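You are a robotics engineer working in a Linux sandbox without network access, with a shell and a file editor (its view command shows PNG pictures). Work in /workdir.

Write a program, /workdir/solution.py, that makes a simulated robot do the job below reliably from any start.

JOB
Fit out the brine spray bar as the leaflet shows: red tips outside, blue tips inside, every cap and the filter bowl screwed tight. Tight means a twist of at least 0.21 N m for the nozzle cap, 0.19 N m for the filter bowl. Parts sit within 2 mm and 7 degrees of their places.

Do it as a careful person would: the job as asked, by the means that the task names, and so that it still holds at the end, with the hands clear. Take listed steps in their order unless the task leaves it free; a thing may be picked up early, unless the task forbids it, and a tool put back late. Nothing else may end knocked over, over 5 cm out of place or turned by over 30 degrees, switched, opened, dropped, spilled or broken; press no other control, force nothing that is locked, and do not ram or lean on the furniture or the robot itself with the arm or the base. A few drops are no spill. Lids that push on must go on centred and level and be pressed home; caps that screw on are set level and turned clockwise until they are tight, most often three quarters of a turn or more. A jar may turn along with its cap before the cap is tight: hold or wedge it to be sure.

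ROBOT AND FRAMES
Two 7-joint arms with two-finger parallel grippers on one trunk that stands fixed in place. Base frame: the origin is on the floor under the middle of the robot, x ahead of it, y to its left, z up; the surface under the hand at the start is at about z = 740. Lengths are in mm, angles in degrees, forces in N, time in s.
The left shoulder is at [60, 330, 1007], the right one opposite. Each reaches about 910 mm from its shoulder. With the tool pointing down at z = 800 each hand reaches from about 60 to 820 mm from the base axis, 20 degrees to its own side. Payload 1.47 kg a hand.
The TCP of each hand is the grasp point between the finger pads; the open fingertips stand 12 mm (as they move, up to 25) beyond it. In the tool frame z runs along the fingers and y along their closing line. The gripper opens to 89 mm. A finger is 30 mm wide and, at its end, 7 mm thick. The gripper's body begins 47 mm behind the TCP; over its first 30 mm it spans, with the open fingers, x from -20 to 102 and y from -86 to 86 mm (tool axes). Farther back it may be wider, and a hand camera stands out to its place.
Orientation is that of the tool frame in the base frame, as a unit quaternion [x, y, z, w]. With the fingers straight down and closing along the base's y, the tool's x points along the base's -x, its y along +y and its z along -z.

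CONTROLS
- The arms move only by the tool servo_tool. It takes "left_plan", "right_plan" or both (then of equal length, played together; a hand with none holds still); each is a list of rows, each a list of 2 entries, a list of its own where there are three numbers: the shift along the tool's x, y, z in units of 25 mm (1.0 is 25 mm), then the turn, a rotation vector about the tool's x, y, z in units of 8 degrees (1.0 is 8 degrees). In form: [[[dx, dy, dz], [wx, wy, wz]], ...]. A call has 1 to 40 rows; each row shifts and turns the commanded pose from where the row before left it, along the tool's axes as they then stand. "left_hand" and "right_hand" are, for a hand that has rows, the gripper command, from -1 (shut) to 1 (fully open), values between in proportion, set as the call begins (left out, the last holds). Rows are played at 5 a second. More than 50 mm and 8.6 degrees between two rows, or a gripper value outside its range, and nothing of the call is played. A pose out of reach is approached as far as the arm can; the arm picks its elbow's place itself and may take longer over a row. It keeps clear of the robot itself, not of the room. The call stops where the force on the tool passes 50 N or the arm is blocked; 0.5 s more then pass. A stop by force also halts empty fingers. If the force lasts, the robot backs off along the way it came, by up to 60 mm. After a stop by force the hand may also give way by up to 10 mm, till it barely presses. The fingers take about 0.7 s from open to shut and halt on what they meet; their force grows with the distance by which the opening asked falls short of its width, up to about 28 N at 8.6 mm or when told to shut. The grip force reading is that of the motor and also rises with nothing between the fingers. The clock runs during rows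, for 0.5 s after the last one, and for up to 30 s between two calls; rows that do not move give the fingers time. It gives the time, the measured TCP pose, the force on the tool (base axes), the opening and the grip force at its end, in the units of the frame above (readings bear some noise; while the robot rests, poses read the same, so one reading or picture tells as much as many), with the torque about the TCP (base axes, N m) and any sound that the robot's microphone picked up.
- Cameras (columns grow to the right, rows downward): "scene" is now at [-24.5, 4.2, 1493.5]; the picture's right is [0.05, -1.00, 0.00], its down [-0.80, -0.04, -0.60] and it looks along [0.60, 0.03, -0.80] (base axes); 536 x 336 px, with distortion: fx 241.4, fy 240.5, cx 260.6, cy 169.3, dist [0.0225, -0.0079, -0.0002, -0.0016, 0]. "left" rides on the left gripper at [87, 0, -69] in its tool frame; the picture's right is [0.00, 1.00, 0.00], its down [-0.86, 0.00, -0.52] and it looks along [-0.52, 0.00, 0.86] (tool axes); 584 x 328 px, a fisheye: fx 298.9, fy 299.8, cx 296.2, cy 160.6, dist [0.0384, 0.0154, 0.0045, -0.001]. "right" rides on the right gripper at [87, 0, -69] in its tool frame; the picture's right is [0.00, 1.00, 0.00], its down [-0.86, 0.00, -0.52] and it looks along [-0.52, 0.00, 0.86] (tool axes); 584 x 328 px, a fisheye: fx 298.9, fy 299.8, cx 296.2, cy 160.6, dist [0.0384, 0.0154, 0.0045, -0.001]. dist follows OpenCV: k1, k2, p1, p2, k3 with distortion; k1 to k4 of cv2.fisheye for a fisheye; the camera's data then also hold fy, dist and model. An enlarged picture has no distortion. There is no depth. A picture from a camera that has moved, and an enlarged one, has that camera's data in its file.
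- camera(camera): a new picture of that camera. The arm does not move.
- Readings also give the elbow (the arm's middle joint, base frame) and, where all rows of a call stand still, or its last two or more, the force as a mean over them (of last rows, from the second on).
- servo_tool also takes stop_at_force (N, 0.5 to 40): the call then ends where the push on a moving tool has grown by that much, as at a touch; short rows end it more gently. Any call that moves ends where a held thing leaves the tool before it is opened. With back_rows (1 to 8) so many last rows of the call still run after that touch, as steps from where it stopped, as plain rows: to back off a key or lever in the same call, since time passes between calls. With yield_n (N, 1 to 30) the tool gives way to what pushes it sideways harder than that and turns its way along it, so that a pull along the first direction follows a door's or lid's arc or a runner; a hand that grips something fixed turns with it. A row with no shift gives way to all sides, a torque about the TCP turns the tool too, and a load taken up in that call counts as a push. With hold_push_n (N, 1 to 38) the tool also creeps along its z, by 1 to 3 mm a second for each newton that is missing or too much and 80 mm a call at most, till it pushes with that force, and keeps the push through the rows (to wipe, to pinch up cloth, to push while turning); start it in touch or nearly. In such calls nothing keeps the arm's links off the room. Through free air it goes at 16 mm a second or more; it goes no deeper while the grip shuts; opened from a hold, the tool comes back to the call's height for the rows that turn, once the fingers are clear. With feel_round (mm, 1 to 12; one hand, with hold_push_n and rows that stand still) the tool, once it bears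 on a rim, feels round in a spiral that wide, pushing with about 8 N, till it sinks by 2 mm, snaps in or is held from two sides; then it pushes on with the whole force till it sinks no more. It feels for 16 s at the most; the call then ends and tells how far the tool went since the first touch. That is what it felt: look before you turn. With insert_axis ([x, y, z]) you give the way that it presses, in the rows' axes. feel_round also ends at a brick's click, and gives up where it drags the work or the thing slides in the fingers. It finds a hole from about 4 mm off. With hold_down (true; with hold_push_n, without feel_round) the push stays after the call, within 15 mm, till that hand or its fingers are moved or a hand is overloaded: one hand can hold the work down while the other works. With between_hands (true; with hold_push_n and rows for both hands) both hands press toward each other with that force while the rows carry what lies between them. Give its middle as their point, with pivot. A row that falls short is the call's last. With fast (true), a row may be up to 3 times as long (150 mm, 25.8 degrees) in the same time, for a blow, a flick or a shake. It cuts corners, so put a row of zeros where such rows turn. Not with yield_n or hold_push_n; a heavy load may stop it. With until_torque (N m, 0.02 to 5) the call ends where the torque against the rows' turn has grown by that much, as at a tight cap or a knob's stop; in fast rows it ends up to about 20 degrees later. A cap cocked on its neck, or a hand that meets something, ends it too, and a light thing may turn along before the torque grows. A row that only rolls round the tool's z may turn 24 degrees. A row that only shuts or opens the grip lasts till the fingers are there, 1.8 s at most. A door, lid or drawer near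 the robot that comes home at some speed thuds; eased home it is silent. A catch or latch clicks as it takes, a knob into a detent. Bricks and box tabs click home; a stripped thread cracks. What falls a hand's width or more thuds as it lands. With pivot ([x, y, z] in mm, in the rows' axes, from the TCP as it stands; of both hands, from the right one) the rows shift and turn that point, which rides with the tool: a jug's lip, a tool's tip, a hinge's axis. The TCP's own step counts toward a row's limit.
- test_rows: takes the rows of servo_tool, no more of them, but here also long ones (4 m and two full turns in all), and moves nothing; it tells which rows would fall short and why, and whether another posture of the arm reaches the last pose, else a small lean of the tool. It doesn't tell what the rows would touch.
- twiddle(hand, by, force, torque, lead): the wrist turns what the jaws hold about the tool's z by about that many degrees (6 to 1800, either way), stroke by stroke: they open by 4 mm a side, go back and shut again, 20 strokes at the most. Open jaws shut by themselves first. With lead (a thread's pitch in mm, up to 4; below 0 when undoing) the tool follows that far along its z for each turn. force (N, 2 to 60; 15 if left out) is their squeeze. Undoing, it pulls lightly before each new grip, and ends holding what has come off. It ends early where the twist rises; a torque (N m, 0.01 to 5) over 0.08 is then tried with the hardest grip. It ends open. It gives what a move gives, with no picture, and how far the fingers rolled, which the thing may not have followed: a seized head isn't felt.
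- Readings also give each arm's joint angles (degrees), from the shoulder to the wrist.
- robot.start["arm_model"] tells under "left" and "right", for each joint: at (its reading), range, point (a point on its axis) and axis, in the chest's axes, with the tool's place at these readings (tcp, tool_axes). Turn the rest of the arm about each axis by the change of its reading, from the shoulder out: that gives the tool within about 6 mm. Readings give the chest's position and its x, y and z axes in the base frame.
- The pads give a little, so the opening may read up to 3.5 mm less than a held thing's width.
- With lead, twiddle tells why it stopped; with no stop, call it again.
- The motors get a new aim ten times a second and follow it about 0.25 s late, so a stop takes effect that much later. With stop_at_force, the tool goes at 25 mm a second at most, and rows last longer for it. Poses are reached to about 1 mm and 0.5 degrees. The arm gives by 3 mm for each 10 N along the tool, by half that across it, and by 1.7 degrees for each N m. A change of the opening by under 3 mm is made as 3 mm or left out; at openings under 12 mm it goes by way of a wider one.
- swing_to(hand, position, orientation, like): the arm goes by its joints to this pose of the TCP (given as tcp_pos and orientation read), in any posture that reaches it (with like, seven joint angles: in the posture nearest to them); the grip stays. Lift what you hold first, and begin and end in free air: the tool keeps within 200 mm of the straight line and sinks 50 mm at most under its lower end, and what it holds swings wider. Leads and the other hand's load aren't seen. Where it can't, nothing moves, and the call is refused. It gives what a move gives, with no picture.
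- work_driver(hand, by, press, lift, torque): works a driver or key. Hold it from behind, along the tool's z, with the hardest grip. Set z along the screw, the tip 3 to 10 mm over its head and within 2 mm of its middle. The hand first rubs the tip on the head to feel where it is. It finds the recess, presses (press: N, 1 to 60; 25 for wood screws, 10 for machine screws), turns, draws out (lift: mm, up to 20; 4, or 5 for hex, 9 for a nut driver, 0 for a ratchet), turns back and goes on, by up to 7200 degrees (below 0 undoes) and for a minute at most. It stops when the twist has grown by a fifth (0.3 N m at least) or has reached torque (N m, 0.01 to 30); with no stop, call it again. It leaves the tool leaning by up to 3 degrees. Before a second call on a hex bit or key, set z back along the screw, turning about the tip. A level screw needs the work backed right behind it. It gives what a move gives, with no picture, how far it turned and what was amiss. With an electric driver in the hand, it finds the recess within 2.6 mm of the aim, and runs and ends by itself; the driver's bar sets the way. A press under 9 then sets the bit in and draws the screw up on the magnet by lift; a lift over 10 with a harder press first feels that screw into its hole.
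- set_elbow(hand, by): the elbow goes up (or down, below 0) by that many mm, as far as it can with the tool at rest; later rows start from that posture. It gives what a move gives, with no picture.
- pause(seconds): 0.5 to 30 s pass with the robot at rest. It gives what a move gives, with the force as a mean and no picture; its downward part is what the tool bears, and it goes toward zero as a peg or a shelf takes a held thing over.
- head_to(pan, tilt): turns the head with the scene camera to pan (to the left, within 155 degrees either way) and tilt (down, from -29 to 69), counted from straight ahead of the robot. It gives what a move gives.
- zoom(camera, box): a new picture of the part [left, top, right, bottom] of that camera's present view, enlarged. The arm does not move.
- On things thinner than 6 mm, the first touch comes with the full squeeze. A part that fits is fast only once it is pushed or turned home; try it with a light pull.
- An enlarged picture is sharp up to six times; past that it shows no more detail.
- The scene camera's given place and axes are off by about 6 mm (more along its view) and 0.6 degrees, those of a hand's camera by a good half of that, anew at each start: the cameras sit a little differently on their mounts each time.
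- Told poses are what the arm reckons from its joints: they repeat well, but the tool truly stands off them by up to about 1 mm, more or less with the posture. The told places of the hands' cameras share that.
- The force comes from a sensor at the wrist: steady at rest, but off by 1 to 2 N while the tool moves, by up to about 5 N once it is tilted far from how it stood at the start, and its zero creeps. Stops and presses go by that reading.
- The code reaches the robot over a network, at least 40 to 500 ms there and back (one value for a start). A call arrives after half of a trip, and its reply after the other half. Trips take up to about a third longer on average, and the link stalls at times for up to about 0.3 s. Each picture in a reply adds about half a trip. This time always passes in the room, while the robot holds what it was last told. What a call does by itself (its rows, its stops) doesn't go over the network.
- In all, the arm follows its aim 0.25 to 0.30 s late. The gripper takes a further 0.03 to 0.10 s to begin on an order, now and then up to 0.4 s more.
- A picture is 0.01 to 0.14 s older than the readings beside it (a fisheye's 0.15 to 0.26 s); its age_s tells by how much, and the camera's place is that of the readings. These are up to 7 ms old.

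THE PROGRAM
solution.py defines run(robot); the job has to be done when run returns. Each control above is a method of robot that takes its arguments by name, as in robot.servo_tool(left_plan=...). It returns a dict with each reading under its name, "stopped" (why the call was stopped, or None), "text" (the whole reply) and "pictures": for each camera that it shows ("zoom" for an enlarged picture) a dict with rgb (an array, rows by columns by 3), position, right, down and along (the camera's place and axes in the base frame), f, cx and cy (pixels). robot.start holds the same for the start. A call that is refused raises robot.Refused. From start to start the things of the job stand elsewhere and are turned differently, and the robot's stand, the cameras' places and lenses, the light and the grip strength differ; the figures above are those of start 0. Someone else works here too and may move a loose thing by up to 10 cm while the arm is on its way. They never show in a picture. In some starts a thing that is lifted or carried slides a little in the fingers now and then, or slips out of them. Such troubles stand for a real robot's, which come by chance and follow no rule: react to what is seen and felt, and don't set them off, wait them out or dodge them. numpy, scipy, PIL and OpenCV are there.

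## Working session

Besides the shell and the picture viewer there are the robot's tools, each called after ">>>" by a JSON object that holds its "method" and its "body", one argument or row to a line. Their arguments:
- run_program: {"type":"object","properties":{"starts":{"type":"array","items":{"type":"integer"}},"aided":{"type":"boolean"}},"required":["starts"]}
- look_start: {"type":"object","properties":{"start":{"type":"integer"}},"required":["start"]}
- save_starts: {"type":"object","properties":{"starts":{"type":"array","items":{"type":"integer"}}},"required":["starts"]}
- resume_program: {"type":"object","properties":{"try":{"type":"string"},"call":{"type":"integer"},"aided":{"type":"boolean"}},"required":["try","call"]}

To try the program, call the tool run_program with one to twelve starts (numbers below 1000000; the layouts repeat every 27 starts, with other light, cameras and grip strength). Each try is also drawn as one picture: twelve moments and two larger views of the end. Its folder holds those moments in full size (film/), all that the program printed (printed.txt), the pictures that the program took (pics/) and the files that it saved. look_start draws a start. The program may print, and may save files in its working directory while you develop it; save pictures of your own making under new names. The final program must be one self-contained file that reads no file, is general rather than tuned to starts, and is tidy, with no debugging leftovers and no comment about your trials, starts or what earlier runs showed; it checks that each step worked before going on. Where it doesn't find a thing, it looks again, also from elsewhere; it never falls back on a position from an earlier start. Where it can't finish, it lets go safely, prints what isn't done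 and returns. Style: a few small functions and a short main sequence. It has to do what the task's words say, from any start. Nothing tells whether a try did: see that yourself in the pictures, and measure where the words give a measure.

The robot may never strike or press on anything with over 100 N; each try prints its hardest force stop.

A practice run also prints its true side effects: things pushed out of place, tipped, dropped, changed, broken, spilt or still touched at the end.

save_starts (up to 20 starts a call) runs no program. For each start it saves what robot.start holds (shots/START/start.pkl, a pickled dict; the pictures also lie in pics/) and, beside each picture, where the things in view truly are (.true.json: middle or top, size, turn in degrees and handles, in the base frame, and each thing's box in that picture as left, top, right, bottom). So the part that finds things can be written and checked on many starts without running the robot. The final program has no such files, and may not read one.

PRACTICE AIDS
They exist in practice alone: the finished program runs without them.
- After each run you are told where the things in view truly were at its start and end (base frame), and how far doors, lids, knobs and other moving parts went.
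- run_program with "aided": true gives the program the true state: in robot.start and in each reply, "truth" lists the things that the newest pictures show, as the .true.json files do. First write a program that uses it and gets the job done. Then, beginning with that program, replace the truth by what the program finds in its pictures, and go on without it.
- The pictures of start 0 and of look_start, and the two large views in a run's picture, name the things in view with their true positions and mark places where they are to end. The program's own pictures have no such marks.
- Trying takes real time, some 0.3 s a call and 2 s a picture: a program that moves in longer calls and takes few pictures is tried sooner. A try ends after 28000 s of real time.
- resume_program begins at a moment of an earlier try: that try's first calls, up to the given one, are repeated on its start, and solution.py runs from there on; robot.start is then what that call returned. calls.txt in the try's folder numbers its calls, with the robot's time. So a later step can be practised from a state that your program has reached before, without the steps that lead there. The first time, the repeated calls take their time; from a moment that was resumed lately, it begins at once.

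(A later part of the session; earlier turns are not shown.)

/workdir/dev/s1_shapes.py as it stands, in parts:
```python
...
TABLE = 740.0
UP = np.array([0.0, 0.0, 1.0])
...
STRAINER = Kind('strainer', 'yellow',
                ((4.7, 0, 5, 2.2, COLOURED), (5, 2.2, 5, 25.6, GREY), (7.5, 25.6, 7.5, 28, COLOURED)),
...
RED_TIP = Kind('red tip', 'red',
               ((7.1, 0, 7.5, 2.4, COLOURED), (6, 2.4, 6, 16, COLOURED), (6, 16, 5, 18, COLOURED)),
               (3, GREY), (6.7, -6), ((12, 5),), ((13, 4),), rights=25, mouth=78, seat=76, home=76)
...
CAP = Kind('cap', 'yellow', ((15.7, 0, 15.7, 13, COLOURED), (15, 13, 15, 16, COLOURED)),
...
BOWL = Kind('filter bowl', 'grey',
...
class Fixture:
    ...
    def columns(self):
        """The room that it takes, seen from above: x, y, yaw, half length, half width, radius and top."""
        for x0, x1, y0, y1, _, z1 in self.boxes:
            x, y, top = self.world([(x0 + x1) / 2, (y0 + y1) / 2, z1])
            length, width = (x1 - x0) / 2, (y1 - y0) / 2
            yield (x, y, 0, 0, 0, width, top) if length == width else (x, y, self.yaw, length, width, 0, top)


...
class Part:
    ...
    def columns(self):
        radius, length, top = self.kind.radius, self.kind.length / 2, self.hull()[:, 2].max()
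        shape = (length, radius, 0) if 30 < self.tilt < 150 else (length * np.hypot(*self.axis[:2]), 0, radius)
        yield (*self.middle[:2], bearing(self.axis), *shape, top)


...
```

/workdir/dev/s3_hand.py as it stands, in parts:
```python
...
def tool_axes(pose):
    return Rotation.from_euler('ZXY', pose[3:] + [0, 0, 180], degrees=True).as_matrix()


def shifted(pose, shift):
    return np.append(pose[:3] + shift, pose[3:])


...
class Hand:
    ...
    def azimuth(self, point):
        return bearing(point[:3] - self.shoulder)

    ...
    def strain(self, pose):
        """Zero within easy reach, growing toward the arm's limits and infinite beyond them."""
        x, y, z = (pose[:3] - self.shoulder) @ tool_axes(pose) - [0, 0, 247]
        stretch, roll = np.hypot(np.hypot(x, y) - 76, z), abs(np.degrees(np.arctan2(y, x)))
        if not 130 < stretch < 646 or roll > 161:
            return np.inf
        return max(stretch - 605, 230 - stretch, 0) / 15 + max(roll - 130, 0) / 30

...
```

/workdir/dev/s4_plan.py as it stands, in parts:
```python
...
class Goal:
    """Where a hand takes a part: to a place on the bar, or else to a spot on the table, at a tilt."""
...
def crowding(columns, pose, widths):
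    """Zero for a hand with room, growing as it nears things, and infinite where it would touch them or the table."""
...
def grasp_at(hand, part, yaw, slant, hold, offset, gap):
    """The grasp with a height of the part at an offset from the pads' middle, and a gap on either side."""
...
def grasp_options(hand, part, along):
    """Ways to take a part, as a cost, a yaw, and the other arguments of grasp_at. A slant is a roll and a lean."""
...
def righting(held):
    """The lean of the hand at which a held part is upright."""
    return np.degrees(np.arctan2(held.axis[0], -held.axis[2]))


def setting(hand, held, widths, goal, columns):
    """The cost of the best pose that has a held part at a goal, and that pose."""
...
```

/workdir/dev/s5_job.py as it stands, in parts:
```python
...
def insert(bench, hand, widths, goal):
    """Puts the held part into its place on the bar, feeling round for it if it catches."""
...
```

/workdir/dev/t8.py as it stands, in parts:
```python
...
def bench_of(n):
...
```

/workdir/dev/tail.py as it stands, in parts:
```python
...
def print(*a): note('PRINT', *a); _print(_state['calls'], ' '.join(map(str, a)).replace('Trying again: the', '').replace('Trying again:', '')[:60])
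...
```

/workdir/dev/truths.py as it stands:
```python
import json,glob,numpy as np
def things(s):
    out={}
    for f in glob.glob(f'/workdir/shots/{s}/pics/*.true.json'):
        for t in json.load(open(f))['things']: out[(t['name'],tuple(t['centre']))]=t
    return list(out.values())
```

```bash
cd /workdir && cat dev/t8.py; cat > /tmp/a.py <<'E'
import sys; sys.path.insert(0,'dev')
from t8 import *
sh=np.array([60,-330,1007.])
for p in ([763.9,-3,881.2,366.3,0,-15],[766.4,-78.5,892.9,358.4,.1,-13.8],[767.7,-88.2,894.9,357.5,-.1,-13.2]):
    p=np.array(p); x,y,z=(p[:3]-sh)@tool_axes(p)-[0,0,247]; print(np.hypot(np.hypot(x,y)-76,z), np.degrees(np.arctan2(y,x)))
b=bench_of(9); b.loose=[]; h=b.hands[1]
for kind in (CAP,STRAINER,RED_TIP,BOWL):
    part=Part(kind,np.array([500,-250,TABLE+kind.length/2]),-UP); seen=set()
    for cost,yaw,style in grasp_options(h,part,b.bar.yaw):
        if abs(yaw-h.azimuth(part.middle)-300)>5 or style[3]!=6 or style[2] not in (0,9,-9): continue
        g=grasp_at(h,part,yaw,*style); goal=Goal(np.array([480,-300,TABLE]),None,90-kind.lying[1]); s=setting(h,g.held,g.widths,goal,b.columns())
        if style[0][1] in (56,-34): print(kind.name,style,f'strain{h.strain(shifted(g.pose,110*UP)):.1f} crowd{crowding(b.columns(),g.pose,g.widths):.1f} right{righting(g.held):.0f} set{s[0]:.1f}')
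E
python3 /tmp/a.py; grep -A17 -E '^ *3[3-5][0-9] .*<take_stock' runs/023_start9/log.txt | sed 's/  */ /g' | head -16;  W=200 dev/lg 023_start9 296 400 "detect|place_fix|test_rows|settle|grip|elbow|likeness|refine|feel|stopped|look_at|exam"; W=160 dev/lg 023_start9 1070 1081
```

```text
import sys; sys.path.insert(0,'dev')
from lib import *
from truths import things
class FV:
    def evidence(s,c): return np.ones((4,4),np.float32)
    def project(s,p): return np.ones(p.shape[:-1]+(2,))
class FR:
    Refused=KeyError
    def __init__(s,n): s.start=pickle.load(open(f'/workdir/shots/{n}/start.pkl','rb'))
    def test_rows(s,**k): return {'text':''}
def bench_of(n):
    b=Bench(FR(n)); T=things(n)+[dict(name='strainer block',centre=[0,0,0],yaw=0)]; blk=[t for t in T if t['name']=='strainer block'][0]; yaw=blk['yaw']; c=raised(blk['centre'],TABLE)
    if heading(yaw+90)@c<0: yaw+=180
    b.block=Fixture(BLOCK,c,yaw); b.bar=Fixture(BAR,c+110*heading(yaw+90),yaw); b.leaflet=Fixture(LEAFLET,b.bar.world([140,135+60*(n in (13,16)),0]),yaw); b.views=[FV()]
    for t in T:
        if t['name'] in NAMES:
            k=NAMES[t['name']]; tl=np.radians(t['tilt']); b.loose.append(Part(k,np.array(t['centre']),heading(t['yaw']+BOWL_TURN)*np.sin(tl)+UP*np.cos(tl)))
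    for h in b.hands:
        h.mount[:]=.01; h.seats={x:b.bar.world([x,0,0]) for x in NOZZLES if apart(b.bar.world([x,0,0]),h.shoulder)<710}; h.parked=True
    b.park=lambda h: setattr(h,'parked',True)
    return b
BOWL_TURN=0
if __name__=='__main__':
  for n in map(int,sys.argv[1:]):
    b=bench_of(n)
    if not b.block.origin[0]: print(n,'no block'); continue
    out=[]; t0=time.time()
    for kind,place in STEPS:
        ps=[p for p in b.loose if p.kind is kind]
        if not ps: continue
        part=min(ps,key=lambda p:p.middle@heading(b.bar.yaw)); s=kind.name[:2]
        for _ in range(4):
            if place is None and part.tilt<1: break
            try: g,goal=choose_grasp(b,part,place)
            except TypeError:
                s+='!NO'+str(((part.middle-b.bar.origin)@spun(b.bar.yaw*UP))[:2].round()); break
            if g.pose[4:].any() or abs(g.held.middle[0])>1: s+=f'(r{g.pose[4]:.0f}l{g.pose[5]:.0f},x{g.held.middle[0]:.0f})'
            if goal.place is not None: break
            pose=setting(g.hand,g.held,g.widths,goal,b.columns(without=part))[1]; b.loose.remove(part); part=g.held.moved(tool_axes(pose),pose[:3])
            if part.tilt<45: part=standing(kind,raised(part.at(0),TABLE))
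            b.loose.append(part); s+='>' if part.tilt<1 else '_'
        out.append(s)
        if place is not None: b.loose.remove(part); b.fitted.append(standing(kind,b.bar.world([place,0,kind.home])))
    print(n,' '.join(out),f'{time.time()-t0:.0f}s',flush=True)
649.0260287780005 159.92211319223705
630.436647057587 157.42290940689335
631.5885303847024 157.32607841556714
cap ((0, 56), (6, 7), 0, 6) strain0.0 crowdinf right-124 set0.1
cap ((0, 56), (6, 7), 9, 6) strain0.0 crowdinf right-124 set0.1
cap ((0, 56), (6, 7), -9, 6) strain0.0 crowd0.0 right-124 setinf
cap ((0, -34), (6, 7), 0, 6) strain0.0 crowdinf right146 setinf
cap ((0, -34), (6, 7), 9, 6) strain0.0 crowdinf right146 setinf
cap ((0, -34), (6, 7), -9, 6) strain0.0 crowdinf right146 set0.2
strainer ((0, 56), (1, 7), 0, 6) strain0.0 crowd0.0 right-124 setinf
strainer ((0, 56), (1, 7), 9, 6) strain0.0 crowd0.0 right-124 setinf
strainer ((0, 56), (1, 7), -9, 6) strain0.0 crowd0.0 right-124 setinf
strainer ((0, -34), (1, 7), 0, 6) strain0.0 crowd0.0 right146 setinf
strainer ((0, -34), (1, 7), 9, 6) strain0.0 crowd0.0 right146 setinf
strainer ((0, -34), (1, 7), -9, 6) strain0.0 crowd0.0 right146 setinf
red tip ((0, 56), (6, 5), 0, 6) strain0.0 crowdinf right-124 setinf
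red tip ((0, 56), (6, 5), 9, 6) strain0.0 crowdinf right-124 setinf
red tip ((0, 56), (6, 5), -9, 6) strain0.0 crowd0.0 right-124 setinf
red tip ((0, -34), (6, 5), 0, 6) strain0.0 crowdinf right146 setinf
red tip ((0, -34), (6, 5), 9, 6) strain0.0 crowd0.0 right146 setinf
red tip ((0, -34), (6, 5), -9, 6) strain0.0 crowdinf right146 setinf
filter bowl ((0, 56), (11, 7), 0, 6) strain0.0 crowd0.0 right-124 set0.1
filter bowl ((0, 56), (11, 7), 9, 6) strain0.0 crowd0.0 right-124 set0.1
filter bowl ((0, 56), (11, 7), -9, 6) strain0.0 crowd0.0 right-124 set0.1
filter bowl ((0, -34), (11, 7), 0, 6) strain0.0 crowd0.0 right146 set0.2
filter bowl ((0, -34), (11, 7), 9, 6) strain0.0 crowd0.0 right146 set0.2
filter bowl ((0, -34), (11, 7), -9, 6) strain0.0 crowd0.0 right146 set0.2
 296 478 choose_grasp <strainer [444.43, 140.87, 754.0] t0.0 b127 s0.45> 255 -> None (1.1s)
 297 478 choose_grasp <strainer [501.74, -100.48, 746.4] t85.0 b-129 s0.49> 255 -> (G[right [485.2 -120.8 767.3 230.8 0. 64. ] rel205 (27, 15) held[-7.3 0. 32.7]], Goal[[649.4 -134.4] 255 0.0]) (1.4s)
 301 488 choose_grasp <strainer [501.64, -97.47, 746.4] t85.0 b-127 s0.75> 255 -> (G[right [486. -118.5 767.3 233.5 0. 64. ] rel207 (27, 15) held[-7.3 -0. 32.7]], Goal[[649.4 -134.4] 255 0.0]) (1.5s)
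 301 488 > take G[right [486. -118.5 767.3 233.5 0. 64. ] rel207 (27, 15) held[-7.3 -0. 32.7]]
 315 511 > insert right (27, 15) Goal[[649.4 -134.4] 255 0.0]
 331 533 inspect right strainer 255 48 -> None 
 331 533 > fit strainer 335
 356 533 choose_grasp <strainer [444.43, 140.87, 754.0] t0.0 b127 s0.45> 335 -> None (1.0s)
 356 533 PRINT Trying again: no way was found to take the strainer.
 356 533 > take_stock 
 373 576 <take_stock -> None 
 398 576 choose_grasp <strainer [446.35, 143.22, 754.0] t0.0 b-161 s0.76> 335 -> None (1.2s)
 398 576 PRINT Trying again: no way was found to take the strainer.
 398 576 > take_stock 
1072 1777 refine V1072 <cap [732.44, -75.32, 748.0] t0.0 b80 s1.00> -> <cap [732.66, -75.38, 748.01] t0.0 b71 s0.94> 
1072 1777 refine V1072 <cap [732.66, -75.38, 748.01] t0.0 b71 s0.94> -> <cap [732.7, -75.37, 748.05] t0.0 b69 s0.94> 
1076 1781 settle [734.3 -74. 768.6 219.8 0. 12. ] -> None at [734.5 -74.4 768.2 220. 0.1 11.9] w42.5 F[0.3, 1.1, -0.4] Tz-0.01 q[-5.1, 44.3, -18.5] e1125 
1077 1782 grip 0 -> None w31.9 gf27.3 
1079 1785 > insert right (43, 31) Goal[[649.4 -134.4] 255 0.0]
1080 1787 stopped: in row 4 (right hand): the held thing left the tool; the commanded 
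1080 1787 GO from [734.4 -74.1 800.5 219.9 0. 12. ] to [734.4 -74.1 883.4 219.9 0. 12. ] at [734.4 -74.5 883.8 219.9 -0.2 12. ] w0.0 F[-0.4, 0.8, -0.4] Tz-0.02 
1080 1787 ! insert Trouble('the cap slipped out of the fingers')
1080 1787 PRINT Trying again: the cap slipped out of the fingers.
1080 1787 > take_stock 
```

```bash
cd /workdir; ls dev; cat dev/build.sh; wc -l dev/s*_*.py; cat dev/s1_shapes.py
```

```text
base.py
build.sh
c1.py
cam.py
e1.py
e10.py
e11.py
e2.py
e3.py
e4.py
e5.py
e6.py
e7.py
e8.py
e9.py
ed.py
exp.py
lg
lib.py
m1.py
m2.py
m3.py
m3b.py
m4.py
m5.py
m6.py
m7.py
m8.py
metro.py
mot.py
s1_shapes.py
s2_vision.py
s3_hand.py
s4_plan.py
s5_job.py
show.py
t1.py
t2.py
t3.py
t4.py
t5.py
t6.py
t7.py
t8.py
t9.py
tail.py
truths.py
x0.npy
x1.py
x2.py
x3.npy
x3b.npy
x4.py
x5.py
x6.py
#!/bin/bash
# build.sh [final | experiment.py]
cd /workdir
if [ "$1" = final ]; then cat dev/s[0-9]_*.py > solution.py; else cat dev/s[0-9]_*.py dev/tail.py $1 > solution.py; fi
python3 -m py_compile solution.py && wc -l solution.py
  188 dev/s1_shapes.py
  342 dev/s2_vision.py
  168 dev/s3_hand.py
  241 dev/s4_plan.py
  341 dev/s5_job.py
 1280 total
"""Fits out the brine spray bar: strainers, red tips, blue tips, caps, filter screen, filter bowl.

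Lengths are in mm and angles in degrees, in the base frame unless a comment says otherwise.
"""
import heapq
from dataclasses import dataclass, replace
from functools import lru_cache
from itertools import product

import cv2
import numpy as np
from scipy.ndimage import gaussian_filter1d
from scipy.optimize import least_squares
from scipy.spatial.transform import Rotation

TABLE = 740.0
UP = np.array([0.0, 0.0, 1.0])


class Trouble(Exception):
    """A step did not work out."""


# ---------------------------------------------------------------- shapes

def unit(vector):
    return vector / np.linalg.norm(vector, axis=-1, keepdims=True)


def heading(degrees):
    angle = np.radians(degrees)
    return np.stack([np.cos(angle), np.sin(angle), 0 * angle], -1)


def bearing(vector):
    return np.degrees(np.arctan2(vector[..., 1], vector[..., 0]))


def spun(vector):
    """The rotation matrix of a rotation vector in degrees."""
    return Rotation.from_rotvec(vector, degrees=True).as_matrix()


def apart(a, b):
    """The level distance between points."""
    return np.linalg.norm((a - b)[..., :2], axis=-1)


def wrapped(degrees):
    return (degrees + 180) % 360 - 180


def raised(point, z):
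    return np.array([point[0], point[1], z])


def corners(boxes):
    """The eight corners of each box (x0, x1, y0, y1, z0, z1)."""
    return np.array([[(x, y, z) for x in b[0:2] for y in b[2:4] for z in b[4:6]] for b in boxes], float)


COLOURED, GREY, HOLLOW = 1, 2, 3


@dataclass(frozen=True)
class Kind:
    """A part as it stands when fitted. Heights count from its foot; mouth, seat and home from the table."""
    name: str
    colour: str
    pieces: tuple           # cone pieces: lower radius, lower height, upper radius, upper height, surface
    disc: tuple             # radius and surface of the disc on its top
    lying: tuple = ()       # on its side: height of its middle over the table and slope of its axis
    holds: tuple = ()       # standing: heights that the pads may hold, and how far the fingertips pass them
    side_holds: tuple = ()  # the same for it on its side
    rights: float = 0       # the tilt from which it drops onto its foot
    mouth: float = 0        # where its foot is when it meets the bar, ...
    seat: float = 0         # ... when the fingers let go, ...
    home: float = 0         # ... and at the end
    pitch: float = 0        # of its thread
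    screw_hold: tuple = ()  # the hold for turning it

    @property
    def length(self):
        return self.pieces[-1][3]

    @property
    def radius(self):
        return max(max(piece[0], piece[2]) for piece in self.pieces)

    def width(self, height, span=0):
        """The greatest width within a span of a height."""
        heights = height + np.arange(-span, span + 1)
        return 2 * max(np.interp(heights, p[1:4:2], p[0:4:2], 0, 0).max() for p in self.pieces)


STRAINER = Kind('strainer', 'yellow',
                ((4.7, 0, 5, 2.2, COLOURED), (5, 2.2, 5, 25.6, GREY), (7.5, 25.6, 7.5, 28, COLOURED)),
                (3.5, GREY), (6.4, 5), ((27, 7),), ((27, 4.5),), mouth=76, seat=62, home=48)
RED_TIP = Kind('red tip', 'red',
               ((7.1, 0, 7.5, 2.4, COLOURED), (6, 2.4, 6, 16, COLOURED), (6, 16, 5, 18, COLOURED)),
               (3, GREY), (6.7, -6), ((12, 5),), ((13, 4),), rights=25, mouth=78, seat=76, home=76)
BLUE_TIP = replace(RED_TIP, name='blue tip', colour='blue')
CAP = Kind('cap', 'yellow', ((15.7, 0, 15.7, 13, COLOURED), (15, 13, 15, 16, COLOURED)),
           (6.5, HOLLOW), (15.8, 0), ((10, 7),), ((8, 7),), rights=30, mouth=80, seat=71, home=66, pitch=2, screw_hold=(10, 17))
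SCREEN = Kind('filter screen', 'green',
              ((12.5, 0, 12.5, 4, COLOURED), (12, 4, 12, 56, GREY), (12.5, 56, 12.5, 60, COLOURED)),
              (9.5, HOLLOW), (12.5, 0), ((42, 16), (52, 12)), ((38, 10), (20, 4)), mouth=62, seat=52, home=52)
BOWL = Kind('filter bowl', 'grey',
            ((26.7, 0, 26.7, 16, COLOURED), (25.3, 16, 22.3, 66, COLOURED), (22.3, 66, 18, 68, COLOURED)),
            (1, COLOURED), (25.4, -4), ((11, 7),), ((44, 17), (34, 5), (9, 10)), mouth=66, seat=60.5, home=52, pitch=2.5, screw_hold=(11, 7))
KINDS = (STRAINER, RED_TIP, BLUE_TIP, CAP, SCREEN, BOWL)
BORE = Kind('bore of a nozzle', 'shade', ((8.08, 0, 8.08, 0.01, COLOURED),), (1, COLOURED))

# Fixed things as boxes in their own frames: x along the thing, z over the table. Boxes with a square foot are round.
HEAD, NOZZLES, CLAMPS, RIM = 0, (95, 175, 255, 335), (52, 215, 373), 78
BAR = ([(-55, -27, -6, 6, 27, 41), (27, 385, -12.5, 12.5, 21, 47), (380, 396, -15, 15, 19, 49),
        (-27, 27, -27, 27, 0, 50), (-22, 22, -22, 22, 50, 63)]
       + [box for x in NOZZLES for box in ((x - 13, x + 13, -17, 17, 17, 51), (x - 11, x + 11, -11, 11, 51, RIM))]
       + [box for x in CLAMPS for box in ((x - 7, x + 7, -18, 18, 0, 52), (x - 9, x + 9, -42, 42, 0, 6))])
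BLOCK = [(-91, 91, -23, 23, 0, 19)]
LEAFLET = [(-215, 215, z / 2 - 6, 200, z, z + 30) for z in range(0, 270, 30)]


@dataclass
class Fixture:
    boxes: list
    origin: np.ndarray
    yaw: float

    def world(self, points):
        return self.origin + np.asarray(points, float) @ spun(self.yaw * UP).T

    def columns(self):
        """The room that it takes, seen from above: x, y, yaw, half length, half width, radius and top."""
        for x0, x1, y0, y1, _, z1 in self.boxes:
            x, y, top = self.world([(x0 + x1) / 2, (y0 + y1) / 2, z1])
            length, width = (x1 - x0) / 2, (y1 - y0) / 2
            yield (x, y, 0, 0, 0, width, top) if length == width else (x, y, self.yaw, length, width, 0, top)


@dataclass(eq=False)
class Part:
    kind: Kind
    middle: np.ndarray
    axis: np.ndarray
    score: float = 0.0

    def at(self, height):
        return self.middle + self.axis * (height - self.kind.length / 2)

    @property
    def tilt(self):
        return np.degrees(np.arccos(np.clip(self.axis[2], -1, 1)))

    @property
    def aloft(self):
        return self.middle[2] > TABLE + 45

    def moved(self, turn, shift):
        return replace(self, middle=turn @ self.middle + shift, axis=turn @ self.axis)

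    def ring(self, radius, height, count=48):
        across = unit(np.cross(self.axis, [0.6, 0.64, 0.48]))
        spokes = heading(np.arange(count) * 360 / count)[:, :2] @ [across, np.cross(self.axis, across)]
        return self.at(height) + radius * spokes

    def hull(self):
        return np.vstack([self.ring(r, h, 16) for p in self.kind.pieces for r, h in (p[0:2], p[2:4])])

    def columns(self):
        radius, length, top = self.kind.radius, self.kind.length / 2, self.hull()[:, 2].max()
        shape = (length, radius, 0) if 30 < self.tilt < 150 else (length * np.hypot(*self.axis[:2]), 0, radius)
        yield (*self.middle[:2], bearing(self.axis), *shape, top)


def standing(kind, foot):
    return Part(kind, foot + UP * kind.length / 2, UP)


def rest_poses(kind, place):
    """The ways in which a part can rest on the table."""
    height, slope = kind.lying
    upright = standing(kind, raised(place, TABLE))
    axes = heading(np.arange(0, 360, 15)) * np.cos(np.radians(slope)) + UP * np.sin(np.radians(slope))
    flipped = [] if kind is SCREEN else [replace(upright, axis=-UP)]
    return [upright] + flipped + [Part(kind, raised(place, TABLE + height), axis) for axis in axes]
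```

```bash
cd /workdir; cat dev/s2_vision.py
```

```text
# ---------------------------------------------------------------- seeing

# Each colour is a set of bounds (p, q, least, softness) on p * log(R/G) + q * log(B/G), with the table at zero,
# and a mix of R, G and B that rises toward it.
COLOURS = {
    'red': ([(1, 0, 0.5, 0.2), (0, 1, -0.27, 0.08)], (1, -1.3, 0)),
    'blue': ([(-1, 1, 0.6, 0.2), (0, 1, 0.2, 0.1)], (-1.3, 0, 1)),
    'green': ([(-1, 0, 0.25, 0.12), (0, -1, -0.1, 0.08)], (-1, 1, 0)),
    'yellow': ([(-1, -1, 0.18, 0.1), (1, 0, 0.03, 0.06)], (0.5, 0.5, -1)),
    'wood': ([(1, 0, 0.16, 0.04), (0, -1, 0.05, 0.04), (1, 1, -0.2, 0.06)], None),
    'grey': ([(1, 1, 0.1, 0.05), (1, -1, -0.16, 0.05), (-1, 1, -0.2, 0.05)], (1.2, -1.9, 1.2)),
    'table': ([(1, 1, -0.16, 0.05), (-1, -1, -0.1, 0.05), (1, -1, -0.12, 0.05), (-1, 1, -0.13, 0.05)], None),
}


class View:
    """An enlarged picture. The mount holds the camera's shift and turn from its told place, in its own axes."""

    def __init__(self, picture, mount, hidden=()):
        self.rgb = picture['rgb'].astype(np.float32)
        self.f, self.centre = picture['f'], np.array([picture['cx'], picture['cy']])
        self.told = np.array(picture['position']), np.array([picture[k] for k in ('right', 'down', 'along')]).T
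        self.mount, self.hidden = mount, hidden
        logs = np.log(cv2.GaussianBlur(self.rgb, (0, 0), 0.8) + 6)
        a, b, value = logs[..., 0] - logs[..., 1], logs[..., 2] - logs[..., 1], logs.max(2)
        table = (a + b < -0.16) & (a + b > -0.5) & (abs(a - b) < 0.2) & (value > 4.1)
        usual = (-0.11, -0.14, 5.0)
        tint = [np.median(c[table]) for c in (a, b, value)] if table.mean() > 0.05 else usual
        self.a, self.b, self.value = a - tint[0], b - tint[1], value - tint[2]
        self.blind = self.cover(hidden, 3).astype(np.float32)
        self.balanced = self.rgb * np.exp(-np.array([tint[0], 0, tint[1]]) - tint[2]).astype(np.float32)

    def frame(self):
        position, axes = self.told
        return position + axes @ self.mount[:3], axes @ spun(self.mount[3:])

    def project(self, points):
        position, axes = self.frame()
        local = (points - position) @ axes
        return self.centre + self.f * local[..., :2] / np.maximum(local[..., 2:], 5)

    def ground(self, pixel, z):
        position, axes = self.frame()
        ray = axes @ np.append((pixel - self.centre) / self.f, 1)
        return position + ray * (z - position[2]) / ray[2]

    def scale(self, point):
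        """Pixels to a millimetre at a point."""
        position, axes = self.frame()
        return self.f / max((point - position) @ axes[:, 2], 5)

    def fill(self, image, points, value, corner=0):
        pixels = np.clip(self.project(points) - corner, -6e4, 6e4)
        pixels += 0.5 * unit(pixels.mean(0) - pixels + 1e-9)
        cv2.fillConvexPoly(image, cv2.convexHull((pixels * 16).astype(np.int32)), value, shift=4)

    def cover(self, solids, margin=0):
        """The pixels that convex solids take up."""
        image = np.zeros(self.value.shape, np.uint8)
        for points in solids:
            self.fill(image, points, 1)
        return cv2.dilate(image, np.ones((2 * margin + 1,) * 2, np.uint8)) > 0

    def evidence(self, colour):
        """For each pixel, from 1 (has the colour) by 0 (can't tell) to -1."""
        lit = np.clip((self.value + 1.0) / 0.3, 0, 1)
        if colour == 'shade':
            image = np.minimum(self.value, -0.7)
        elif colour == 'dim':
            image = np.clip((-0.35 - self.value) / 0.15, -1, 1)
        elif colour == 'black':
            image = np.clip(np.minimum(-0.5 - self.value, 2 * (self.a + self.b + 0.05)) / 0.15, -1, 1)
        else:
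            bounds = [(p * self.a + q * self.b - least) / soft for p, q, least, soft in COLOURS[colour][0]]
            image = np.clip(np.min(bounds, 0), -1, 1)
            image = image * np.where((image > 0) & (colour not in ('grey', 'table')), self.value > -2, lit)
        return np.where(self.cover(self.hidden), 0, image).astype(np.float32)

    def strength(self, colour):
        """A picture whose steepest rise lies on the edge of things of that colour."""
        return -self.value if colour == 'shade' else self.balanced @ np.array(COLOURS[colour][1], np.float32)


def sample(image, pixels):
    pixels = pixels.astype(np.float32)
    return cv2.remap(image, pixels[..., 0], pixels[..., 1], cv2.INTER_LINEAR)


def locate(views, marks, middle, span, step, yaws):
    """Finds where marks (x, y, z over the table, colour, weight) suit the pictures best: origin, yaw, score."""
    extent = max(np.hypot(mark[0], mark[1]) for mark in marks)
    inner, outer = int(span / step), int((span + extent) / step) + 2
    steps = np.arange(-outer, outer + 1) * step
    grid = np.stack(np.meshgrid(steps, steps, [0.0], indexing='ij'), -1)[:, :, 0] + raised(middle, TABLE)
    maps = {}
    for z, colour in {mark[2:4] for mark in marks}:
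        layers = np.array([sample(view.evidence(colour), view.project(grid + UP * z)) for view in views])
        maps[z, colour] = cv2.blur(layers.sum(0) / np.maximum((layers != 0).sum(0), 1).astype(np.float32), (3, 3))
    best, size = (None, 0, -np.inf), 2 * inner + 1
    for yaw in yaws:
        offsets = np.rint(np.array([mark[:2] for mark in marks]) @ spun(yaw * UP)[:2, :2].T / step).astype(int)
        total = np.zeros((size, size), np.float32)
        for (i, j), mark in zip(offsets + outer - inner, marks):
            total += mark[4] * maps[mark[2:4]][i:i + size, j:j + size]
        i, j = np.unravel_index(total.argmax(), total.shape)
        if total[i, j] > best[2]:
            best = grid[i + outer - inner, j + outer - inner], yaw, total[i, j]
    return best[0], best[1], best[2] / sum(abs(mark[4]) for mark in marks)


BAR_MARKS = ([(x, y, 60, 'black', 1) for x, y in ((0, 0), (14, 0), (-14, 0), (0, 14), (0, -14))]
             + [(x, y, z, 'black', 1) for x in NOZZLES for y, z in ((0, 76), (-9, 48), (9, 48))]
             + [(x, y, 48, 'green', 1) for x in CLAMPS for y in (-10, 0, 10)]
             + [(x, 0, 44, 'green', -1) for x in (135, 295)] + [(x, 0, 44, 'table', -1) for x in (135, 295)]
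             + [(x, y, 0, 'table', 0.5) for x in (0, 135, 295, 400) for y in (-75, 95)])
BLOCK_MARKS = [(x * (90 + d * end), y * (22 + d * (not end)), 18, 'wood', -np.sign(d))
               for d in (-12, -3, 3, 12) for side in (-1, 1)
               for x, y, end in [(x, side, False) for x in (-0.95, -0.5, 0, 0.5, 0.95)]
               + [(side, y, True) for y in (-0.6, 0, 0.6)]]
LEAFLET_MARKS = ([(x, y, 0, 'table', w) for x in range(-200, 201, 50) for y, w in ((-20, 1), (-5, 1))]
                 + [(x, z / 2, z, 'grey', 1) for x in range(-200, 201, 50) for z in (6, 20)]
                 + [(side * x, z / 2, z, 'grey', w) for side in (-1, 1) for z in (10, 30, 50)
                    for x, w in ((190, 1), (204, 1), (216, -1), (230, -1))])


def place_fixture(views, boxes, marks, middle, span, yaws):
    """A coarse search, then a fine one; None if the thing isn't there."""
    origin, yaw, _ = locate(views, marks, middle, span, 5, yaws)
    origin, yaw, score = locate(views, marks, origin, 20, 1.5, yaw + np.arange(-3, 3.1, 0.5))
    return Fixture(boxes, origin, yaw) if score > 0.55 else None


def paint(view, part, corner=0, shape=None):
    """The part's surfaces as the view would show them."""
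    image = np.zeros(shape or view.value.shape, np.uint8)
    sight = view.frame()[0] - part.at(0)
    eye, kind = sight @ part.axis, part.kind
    for r0, h0, r1, h1, surface in sorted(kind.pieces, key=lambda p: -abs(eye - (p[1] + p[3]) / 2)):
        view.fill(image, np.vstack([part.ring(r0, h0), part.ring(r1, h1)]), surface, corner)
    if eye > kind.length or (kind is CAP and unit(sight) @ part.axis < -0.75):
        view.fill(image, part.ring(kind.disc[0], kind.length), kind.disc[1], corner)
    elif eye < 0 and kind is SCREEN:
        view.fill(image, part.ring(kind.disc[0], 0), kind.disc[1], corner)
    return image


def window(image, corner, shape):
    """A part of a picture, with zeros beyond its edge."""
    return cv2.warpAffine(image, np.float32([[1, 0, -corner[0]], [0, 1, -corner[1]]]), shape[::-1],
                          flags=cv2.INTER_NEAREST)


def slide(view, part, colour, grey, span):
    """Shifts a part on its level to where it explains the evidence best; its score is the area explained."""
    pixels = view.project(part.hull())
    corner = np.floor(pixels.min(0)).astype(int)
    shape = tuple(np.ceil(pixels.max(0) - corner + 1).astype(int)[::-1])
    pad, surfaces = int(span * view.scale(part.middle)), paint(view, part, corner, shape)
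    around = (shape[0] + 2 * pad, shape[1] + 2 * pad)
    total = sum(cv2.matchTemplate(window(image, corner - pad, around), weights.astype(np.float32), cv2.TM_CCORR)
                for image, weights in ((colour, (surfaces == COLOURED) - 0.5 * (surfaces > COLOURED)),
                                       (grey, 0.5 * (surfaces == GREY))))
    _, score, _, place = cv2.minMaxLoc(total)
    middle = view.ground(view.project(part.middle) + place - pad, part.middle[2])
    return replace(part, middle=middle, score=score)


def outline(view, part):
    """Points on the edge of a part's coloured surfaces, with their outward normals in the picture."""
    kind, sight = part.kind, view.frame()[0] - part.middle
    rings = {p[i:i + 2] for p in kind.pieces for i in (0, 2)} | {(kind.disc[0], kind.length)}
    points = [part.ring(r, h) for r, h in rings]
    tangents = [np.cross(part.axis, ring - part.middle) for ring in points]
    toward = sight - part.axis * (sight @ part.axis)
    distance = np.linalg.norm(toward) + 1e-6
    for r0, h0, r1, h1, _ in kind.pieces:
        cosine = (r0 + (r1 - r0) / (h1 - h0) * (sight @ part.axis + kind.length / 2 - h0)) / distance
        for side in (-1, 1) if abs(cosine) < 1 else ():
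            spoke = (cosine * toward + side * np.sqrt(1 - cosine ** 2) * np.cross(part.axis, toward)) / distance
            ends = part.at(h0) + r0 * spoke, part.at(h1) + r1 * spoke
            points.append(np.linspace(*ends, int((h1 - h0) / kind.radius * 6) + 3)[1:-1])
            tangents.append(np.tile(ends[1] - ends[0], (len(points[-1]), 1)))
    points = np.vstack(points)
    pixels = view.project(points)
    normals = unit(view.project(points + 0.1 * unit(np.vstack(tangents))) - pixels + 1e-9) @ [[0, 1], [-1, 0]]
    surfaces = paint(view, part)
    sides = [np.clip(np.rint(pixels + side * 2 * normals).astype(int), 0, np.array(surfaces.shape[::-1]) - 1)
             for side in (-1, 1)]
    back, front = [surfaces[p[:, 1], p[:, 0]] for p in sides]
    keep = ((back == COLOURED) != (front == COLOURED)) & (back != HOLLOW) & (front != HOLLOW)
    return points[keep], (normals * np.where(back == COLOURED, 1, -1)[:, None])[keep]


def find_edges(view, colour, points, normals, span):
    """Looks along the normals for where the colour falls off: points, normals and pixels of the edges found."""
    if len(points) == 0:
        return points, normals, normals
    pixels, reach = view.project(points), max(span * view.scale(points[0]), 3.5)
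    steps = np.arange(-reach - 3, reach + 3, 0.25)
    lines = pixels[:, None] + steps[:, None] * normals[:, None]
    sideways = (normals @ [[0, 1], [-1, 0]])[:, None]

    def falling(image):
        profile = np.mean([sample(image, lines + k * sideways) for k in (-2, -1, 0, 1, 2)], 0)
        return -4 * gaussian_filter1d(profile, 4, axis=1, order=1, mode='nearest')

    fall = falling(view.strength(colour))
    if colour == 'grey':
        fall = (fall + abs(falling(view.value))) * (sample(view.blind, lines) == 0)
    index = (fall * np.exp(-0.5 * (steps / reach) ** 2)).argmax(1)
    found = pixels + steps[index, None] * normals
    inside = ((lines[:, [0, -1]] > 2) & (lines[:, [0, -1]] < np.array(view.blind.shape[::-1]) - 3)).all((1, 2))
    good = inside & (abs(steps[index]) < reach) & (fall[np.arange(len(fall)), index] > 0.012)
    return points[good], normals[good], found[good]


def refine(view, part, give, sway, axes=np.eye(3), spans=(3, 1.5, 0.8, 0.5), lowest=0):
    """Fits a part's outline to the picture. Along the axes it may move by about give and turn by about sway.

    What lies below lowest is hidden. The score is the share of the outline that lies on an edge.
    """
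    state, fitted, share = np.zeros(6), part, 0.0
    prior = np.diag(1 / np.array([*give, *sway], float) ** 2)
    for span in spans:
        wanted, normals = outline(view, fitted)
        shown = (wanted[:, 2] > lowest) & (sample(view.blind, view.project(wanted)[None])[0] == 0)
        points, normals, pixels = find_edges(view, part.kind.colour, wanted[shown], normals[shown], span)
        if len(points) < 8:
            return replace(fitted, score=0.0)
        scale, now = view.scale(fitted.middle), view.project(points)
        errors = ((pixels - now) * normals).sum(1) / scale
        by_shift = np.stack([((view.project(points + 0.1 * a) - now) * normals).sum(1) for a in axes.T], 1) * 10 / scale
        slopes = np.hstack([by_shift, np.radians(np.cross((points - fitted.middle) @ axes, by_shift))])
        noise, change = max(0.15, 0.7 / scale, part.kind.radius / 90), np.zeros(6)
        for tolerance in np.geomspace(max(span, noise), max(span / 5, noise), 6):
            weights = 0.2 / noise ** 2 / (1 + ((errors - slopes @ change) / tolerance) ** 2) ** 2
            change = np.linalg.solve(slopes.T * weights @ slopes + prior, slopes.T @ (weights * errors) - prior @ state)
        state += change
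        share = (abs(errors - slopes @ change) < 2.5 * noise).sum() / shown.sum()
        fitted = replace(part, middle=part.middle + axes @ state[:3], axis=spun(axes @ state[3:]) @ part.axis)
    return replace(fitted, score=share)


def shown(view, part, blind):
    """The share of a part that a view can show."""
    return sample((~blind).astype(np.float32), view.project(part.hull())[None]).mean()


def surroundings(view, part):
    """Masks of a part's coloured surfaces and of a band round the part."""
    surfaces, scale = paint(view, part), view.scale(part.middle)
    distance = cv2.distanceTransform((surfaces == 0).astype(np.uint8), cv2.DIST_L2, 3) - 1 - scale
    return surfaces == COLOURED, (distance > 0) & (distance < (3 + part.kind.radius / 3) * scale)


def likeness(view, part, colour):
    """Up to 1: how well a part's surfaces have its colour, and their surroundings don't."""
    inside, band = surroundings(view, part)
    return (colour[inside] > 0).sum() / (inside.sum() + 1) - (colour[band] > 0).sum() / (band.sum() + 1)


def recognise(view, kinds, pixel, colour, grey):
    """The part, at rest on the table, that explains a patch of colour best. In doubt it stands upright."""
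    guesses = []
    for kind in kinds:
        poses = rest_poses(kind, view.ground(pixel, TABLE + kind.length / 2))
        first = [slide(view, part, colour, grey, kind.length * 0.6) for part in poses]
        best = first[:2] + sorted(first[2:], key=lambda part: -part.score)[:4]
        guesses += [slide(view, part, colour, grey, 4) for part in best]
    if BOWL in kinds:
        fits = [refine(view, part, (6, 6, 0.1), (0.2, 0.2, 15), spans=(8, 4, 2, 1)) for part in guesses]
        return max(fits, key=lambda part: part.score)
    doubt = 0.02 + 0.3 / view.scale(guesses[0].middle) ** 2
    best = max(guesses, key=lambda part: part.score + abs(part.score) * doubt * (part.tilt < 1))
    return refine(view, best, (3, 3, 0.1), (0.2, 0.2, 10))


def detect(view, solids):
    """The parts that lie on the table in a view. Solids are known things that may hide them or mimic them."""
    known, table, parts = view.cover([*solids, *view.hidden], 1), view.evidence('table') > 0, []
    grey = np.maximum(view.evidence('grey'), view.evidence('dim')) * ~known
    for name in dict.fromkeys(kind.colour for kind in KINDS):
        colour, strength = view.evidence(name), view.strength(name)
        fresh = (colour > 0.3) & ~known
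        for _ in range(25):
            _, labels, stats, middles = cv2.connectedComponentsWithStats(fresh.astype(np.uint8))
            if len(stats) < 2:
                break
            index = stats[1:, cv2.CC_STAT_AREA].argmax() + 1
            patch, scale = labels == index, view.scale(view.ground(middles[index], TABLE))
            border = (cv2.dilate(patch.astype(np.uint8), np.ones((15, 15))) > 0) & ~patch & ~known
            fits = (600 if name == 'grey' else 25) < patch.sum() / scale ** 2 < 9000
            if fits and 0.4 < scale < 9 and table[border].sum() > 0.25 * border.sum():
                level = 5 * strength / np.percentile(strength[patch], 90) - 1.8
                keen = colour if name == 'grey' else np.clip(np.minimum(colour, level), -1, 1).astype(np.float32)
                keen = np.where(known, np.maximum(keen * (name not in ('green', 'grey')), -0.05), keen)
                part = recognise(view, [kind for kind in KINDS if kind.colour == name], middles[index], keen, grey)
                band, spot = surroundings(view, part)[1] & ~known, view.cover([part.hull()], int(scale + 1))
                edged = part.kind is not BOWL or part.score * shown(view, part, known) > 0.6
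                part.score = likeness(view, part, colour)
                if edged and part.score > 0.4 and table[band].sum() > 0.6 * band.sum() and (spot & patch).any():
                    parts.append(part)
                    colour[spot], patch = 0, spot
            fresh &= ~patch
    return parts


def find_landmark(view, mark):
    """A bore or a standing part, within 15 mm of where it is thought to be."""
    if mark.kind is BORE:
        steps = np.arange(-120, 121) * 0.2
        grid = np.stack(np.meshgrid(steps, steps, [0.0]), -1)[:, :, 0]
        beyond = np.linalg.norm(grid[74:-74, 74:-74], axis=2) - BORE.radius
        ring = beyond * np.exp(-0.5 * (beyond / 0.3) ** 2)
        ring -= abs(ring) * ring.sum() / abs(ring).sum()
        image = sample(view.evidence('shade'), view.project(mark.middle + grid))
        column, row = cv2.minMaxLoc(cv2.matchTemplate(image, ring.astype(np.float32), cv2.TM_CCORR))[3]
        mark = replace(mark, middle=mark.middle + grid[row + 46, column + 46])
    else:
        mark = slide(view, mark, view.evidence(mark.kind.colour), view.evidence('grey'), 15)
    return refine(view, mark, (2, 2, 2), (0.1, 0.1, 0.1), spans=(1, 0.6, 0.5))


def adjust(mount, sightings, count):
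    """Sets a camera's mount so that its sightings (view, number, landmark) agree. Gives the landmarks' places."""
    edges = []
    for view, number, mark, z in sightings:
        points, normals, pixels = find_edges(view, mark.kind.colour, *outline(view, mark), 0.5)
        edges.append((view, number, points - mark.middle + UP * z, normals / view.scale(mark.middle), pixels))
    starts = [np.mean([s[2].middle[:2] for s in sightings if s[1] == number], 0) for number in range(count)]

    def misfit(values):
        mount[:], places = values[:6], values[6:].reshape(-1, 2)
        errors = [((view.project(points + raised(places[number], 0)) - pixels) * normals).sum(1)
                  for view, number, points, normals, pixels in edges]
        return np.append(0.2 * np.arcsinh(np.concatenate(errors) / 0.2), mount / np.repeat([3, 0.25], 3))

    result = least_squares(misfit, np.append(mount, starts))
    if np.median(abs(misfit(result.x))) > 0.3:
        raise Trouble('the views of a hand camera do not agree')
    return result.x[6:].reshape(-1, 2)
```

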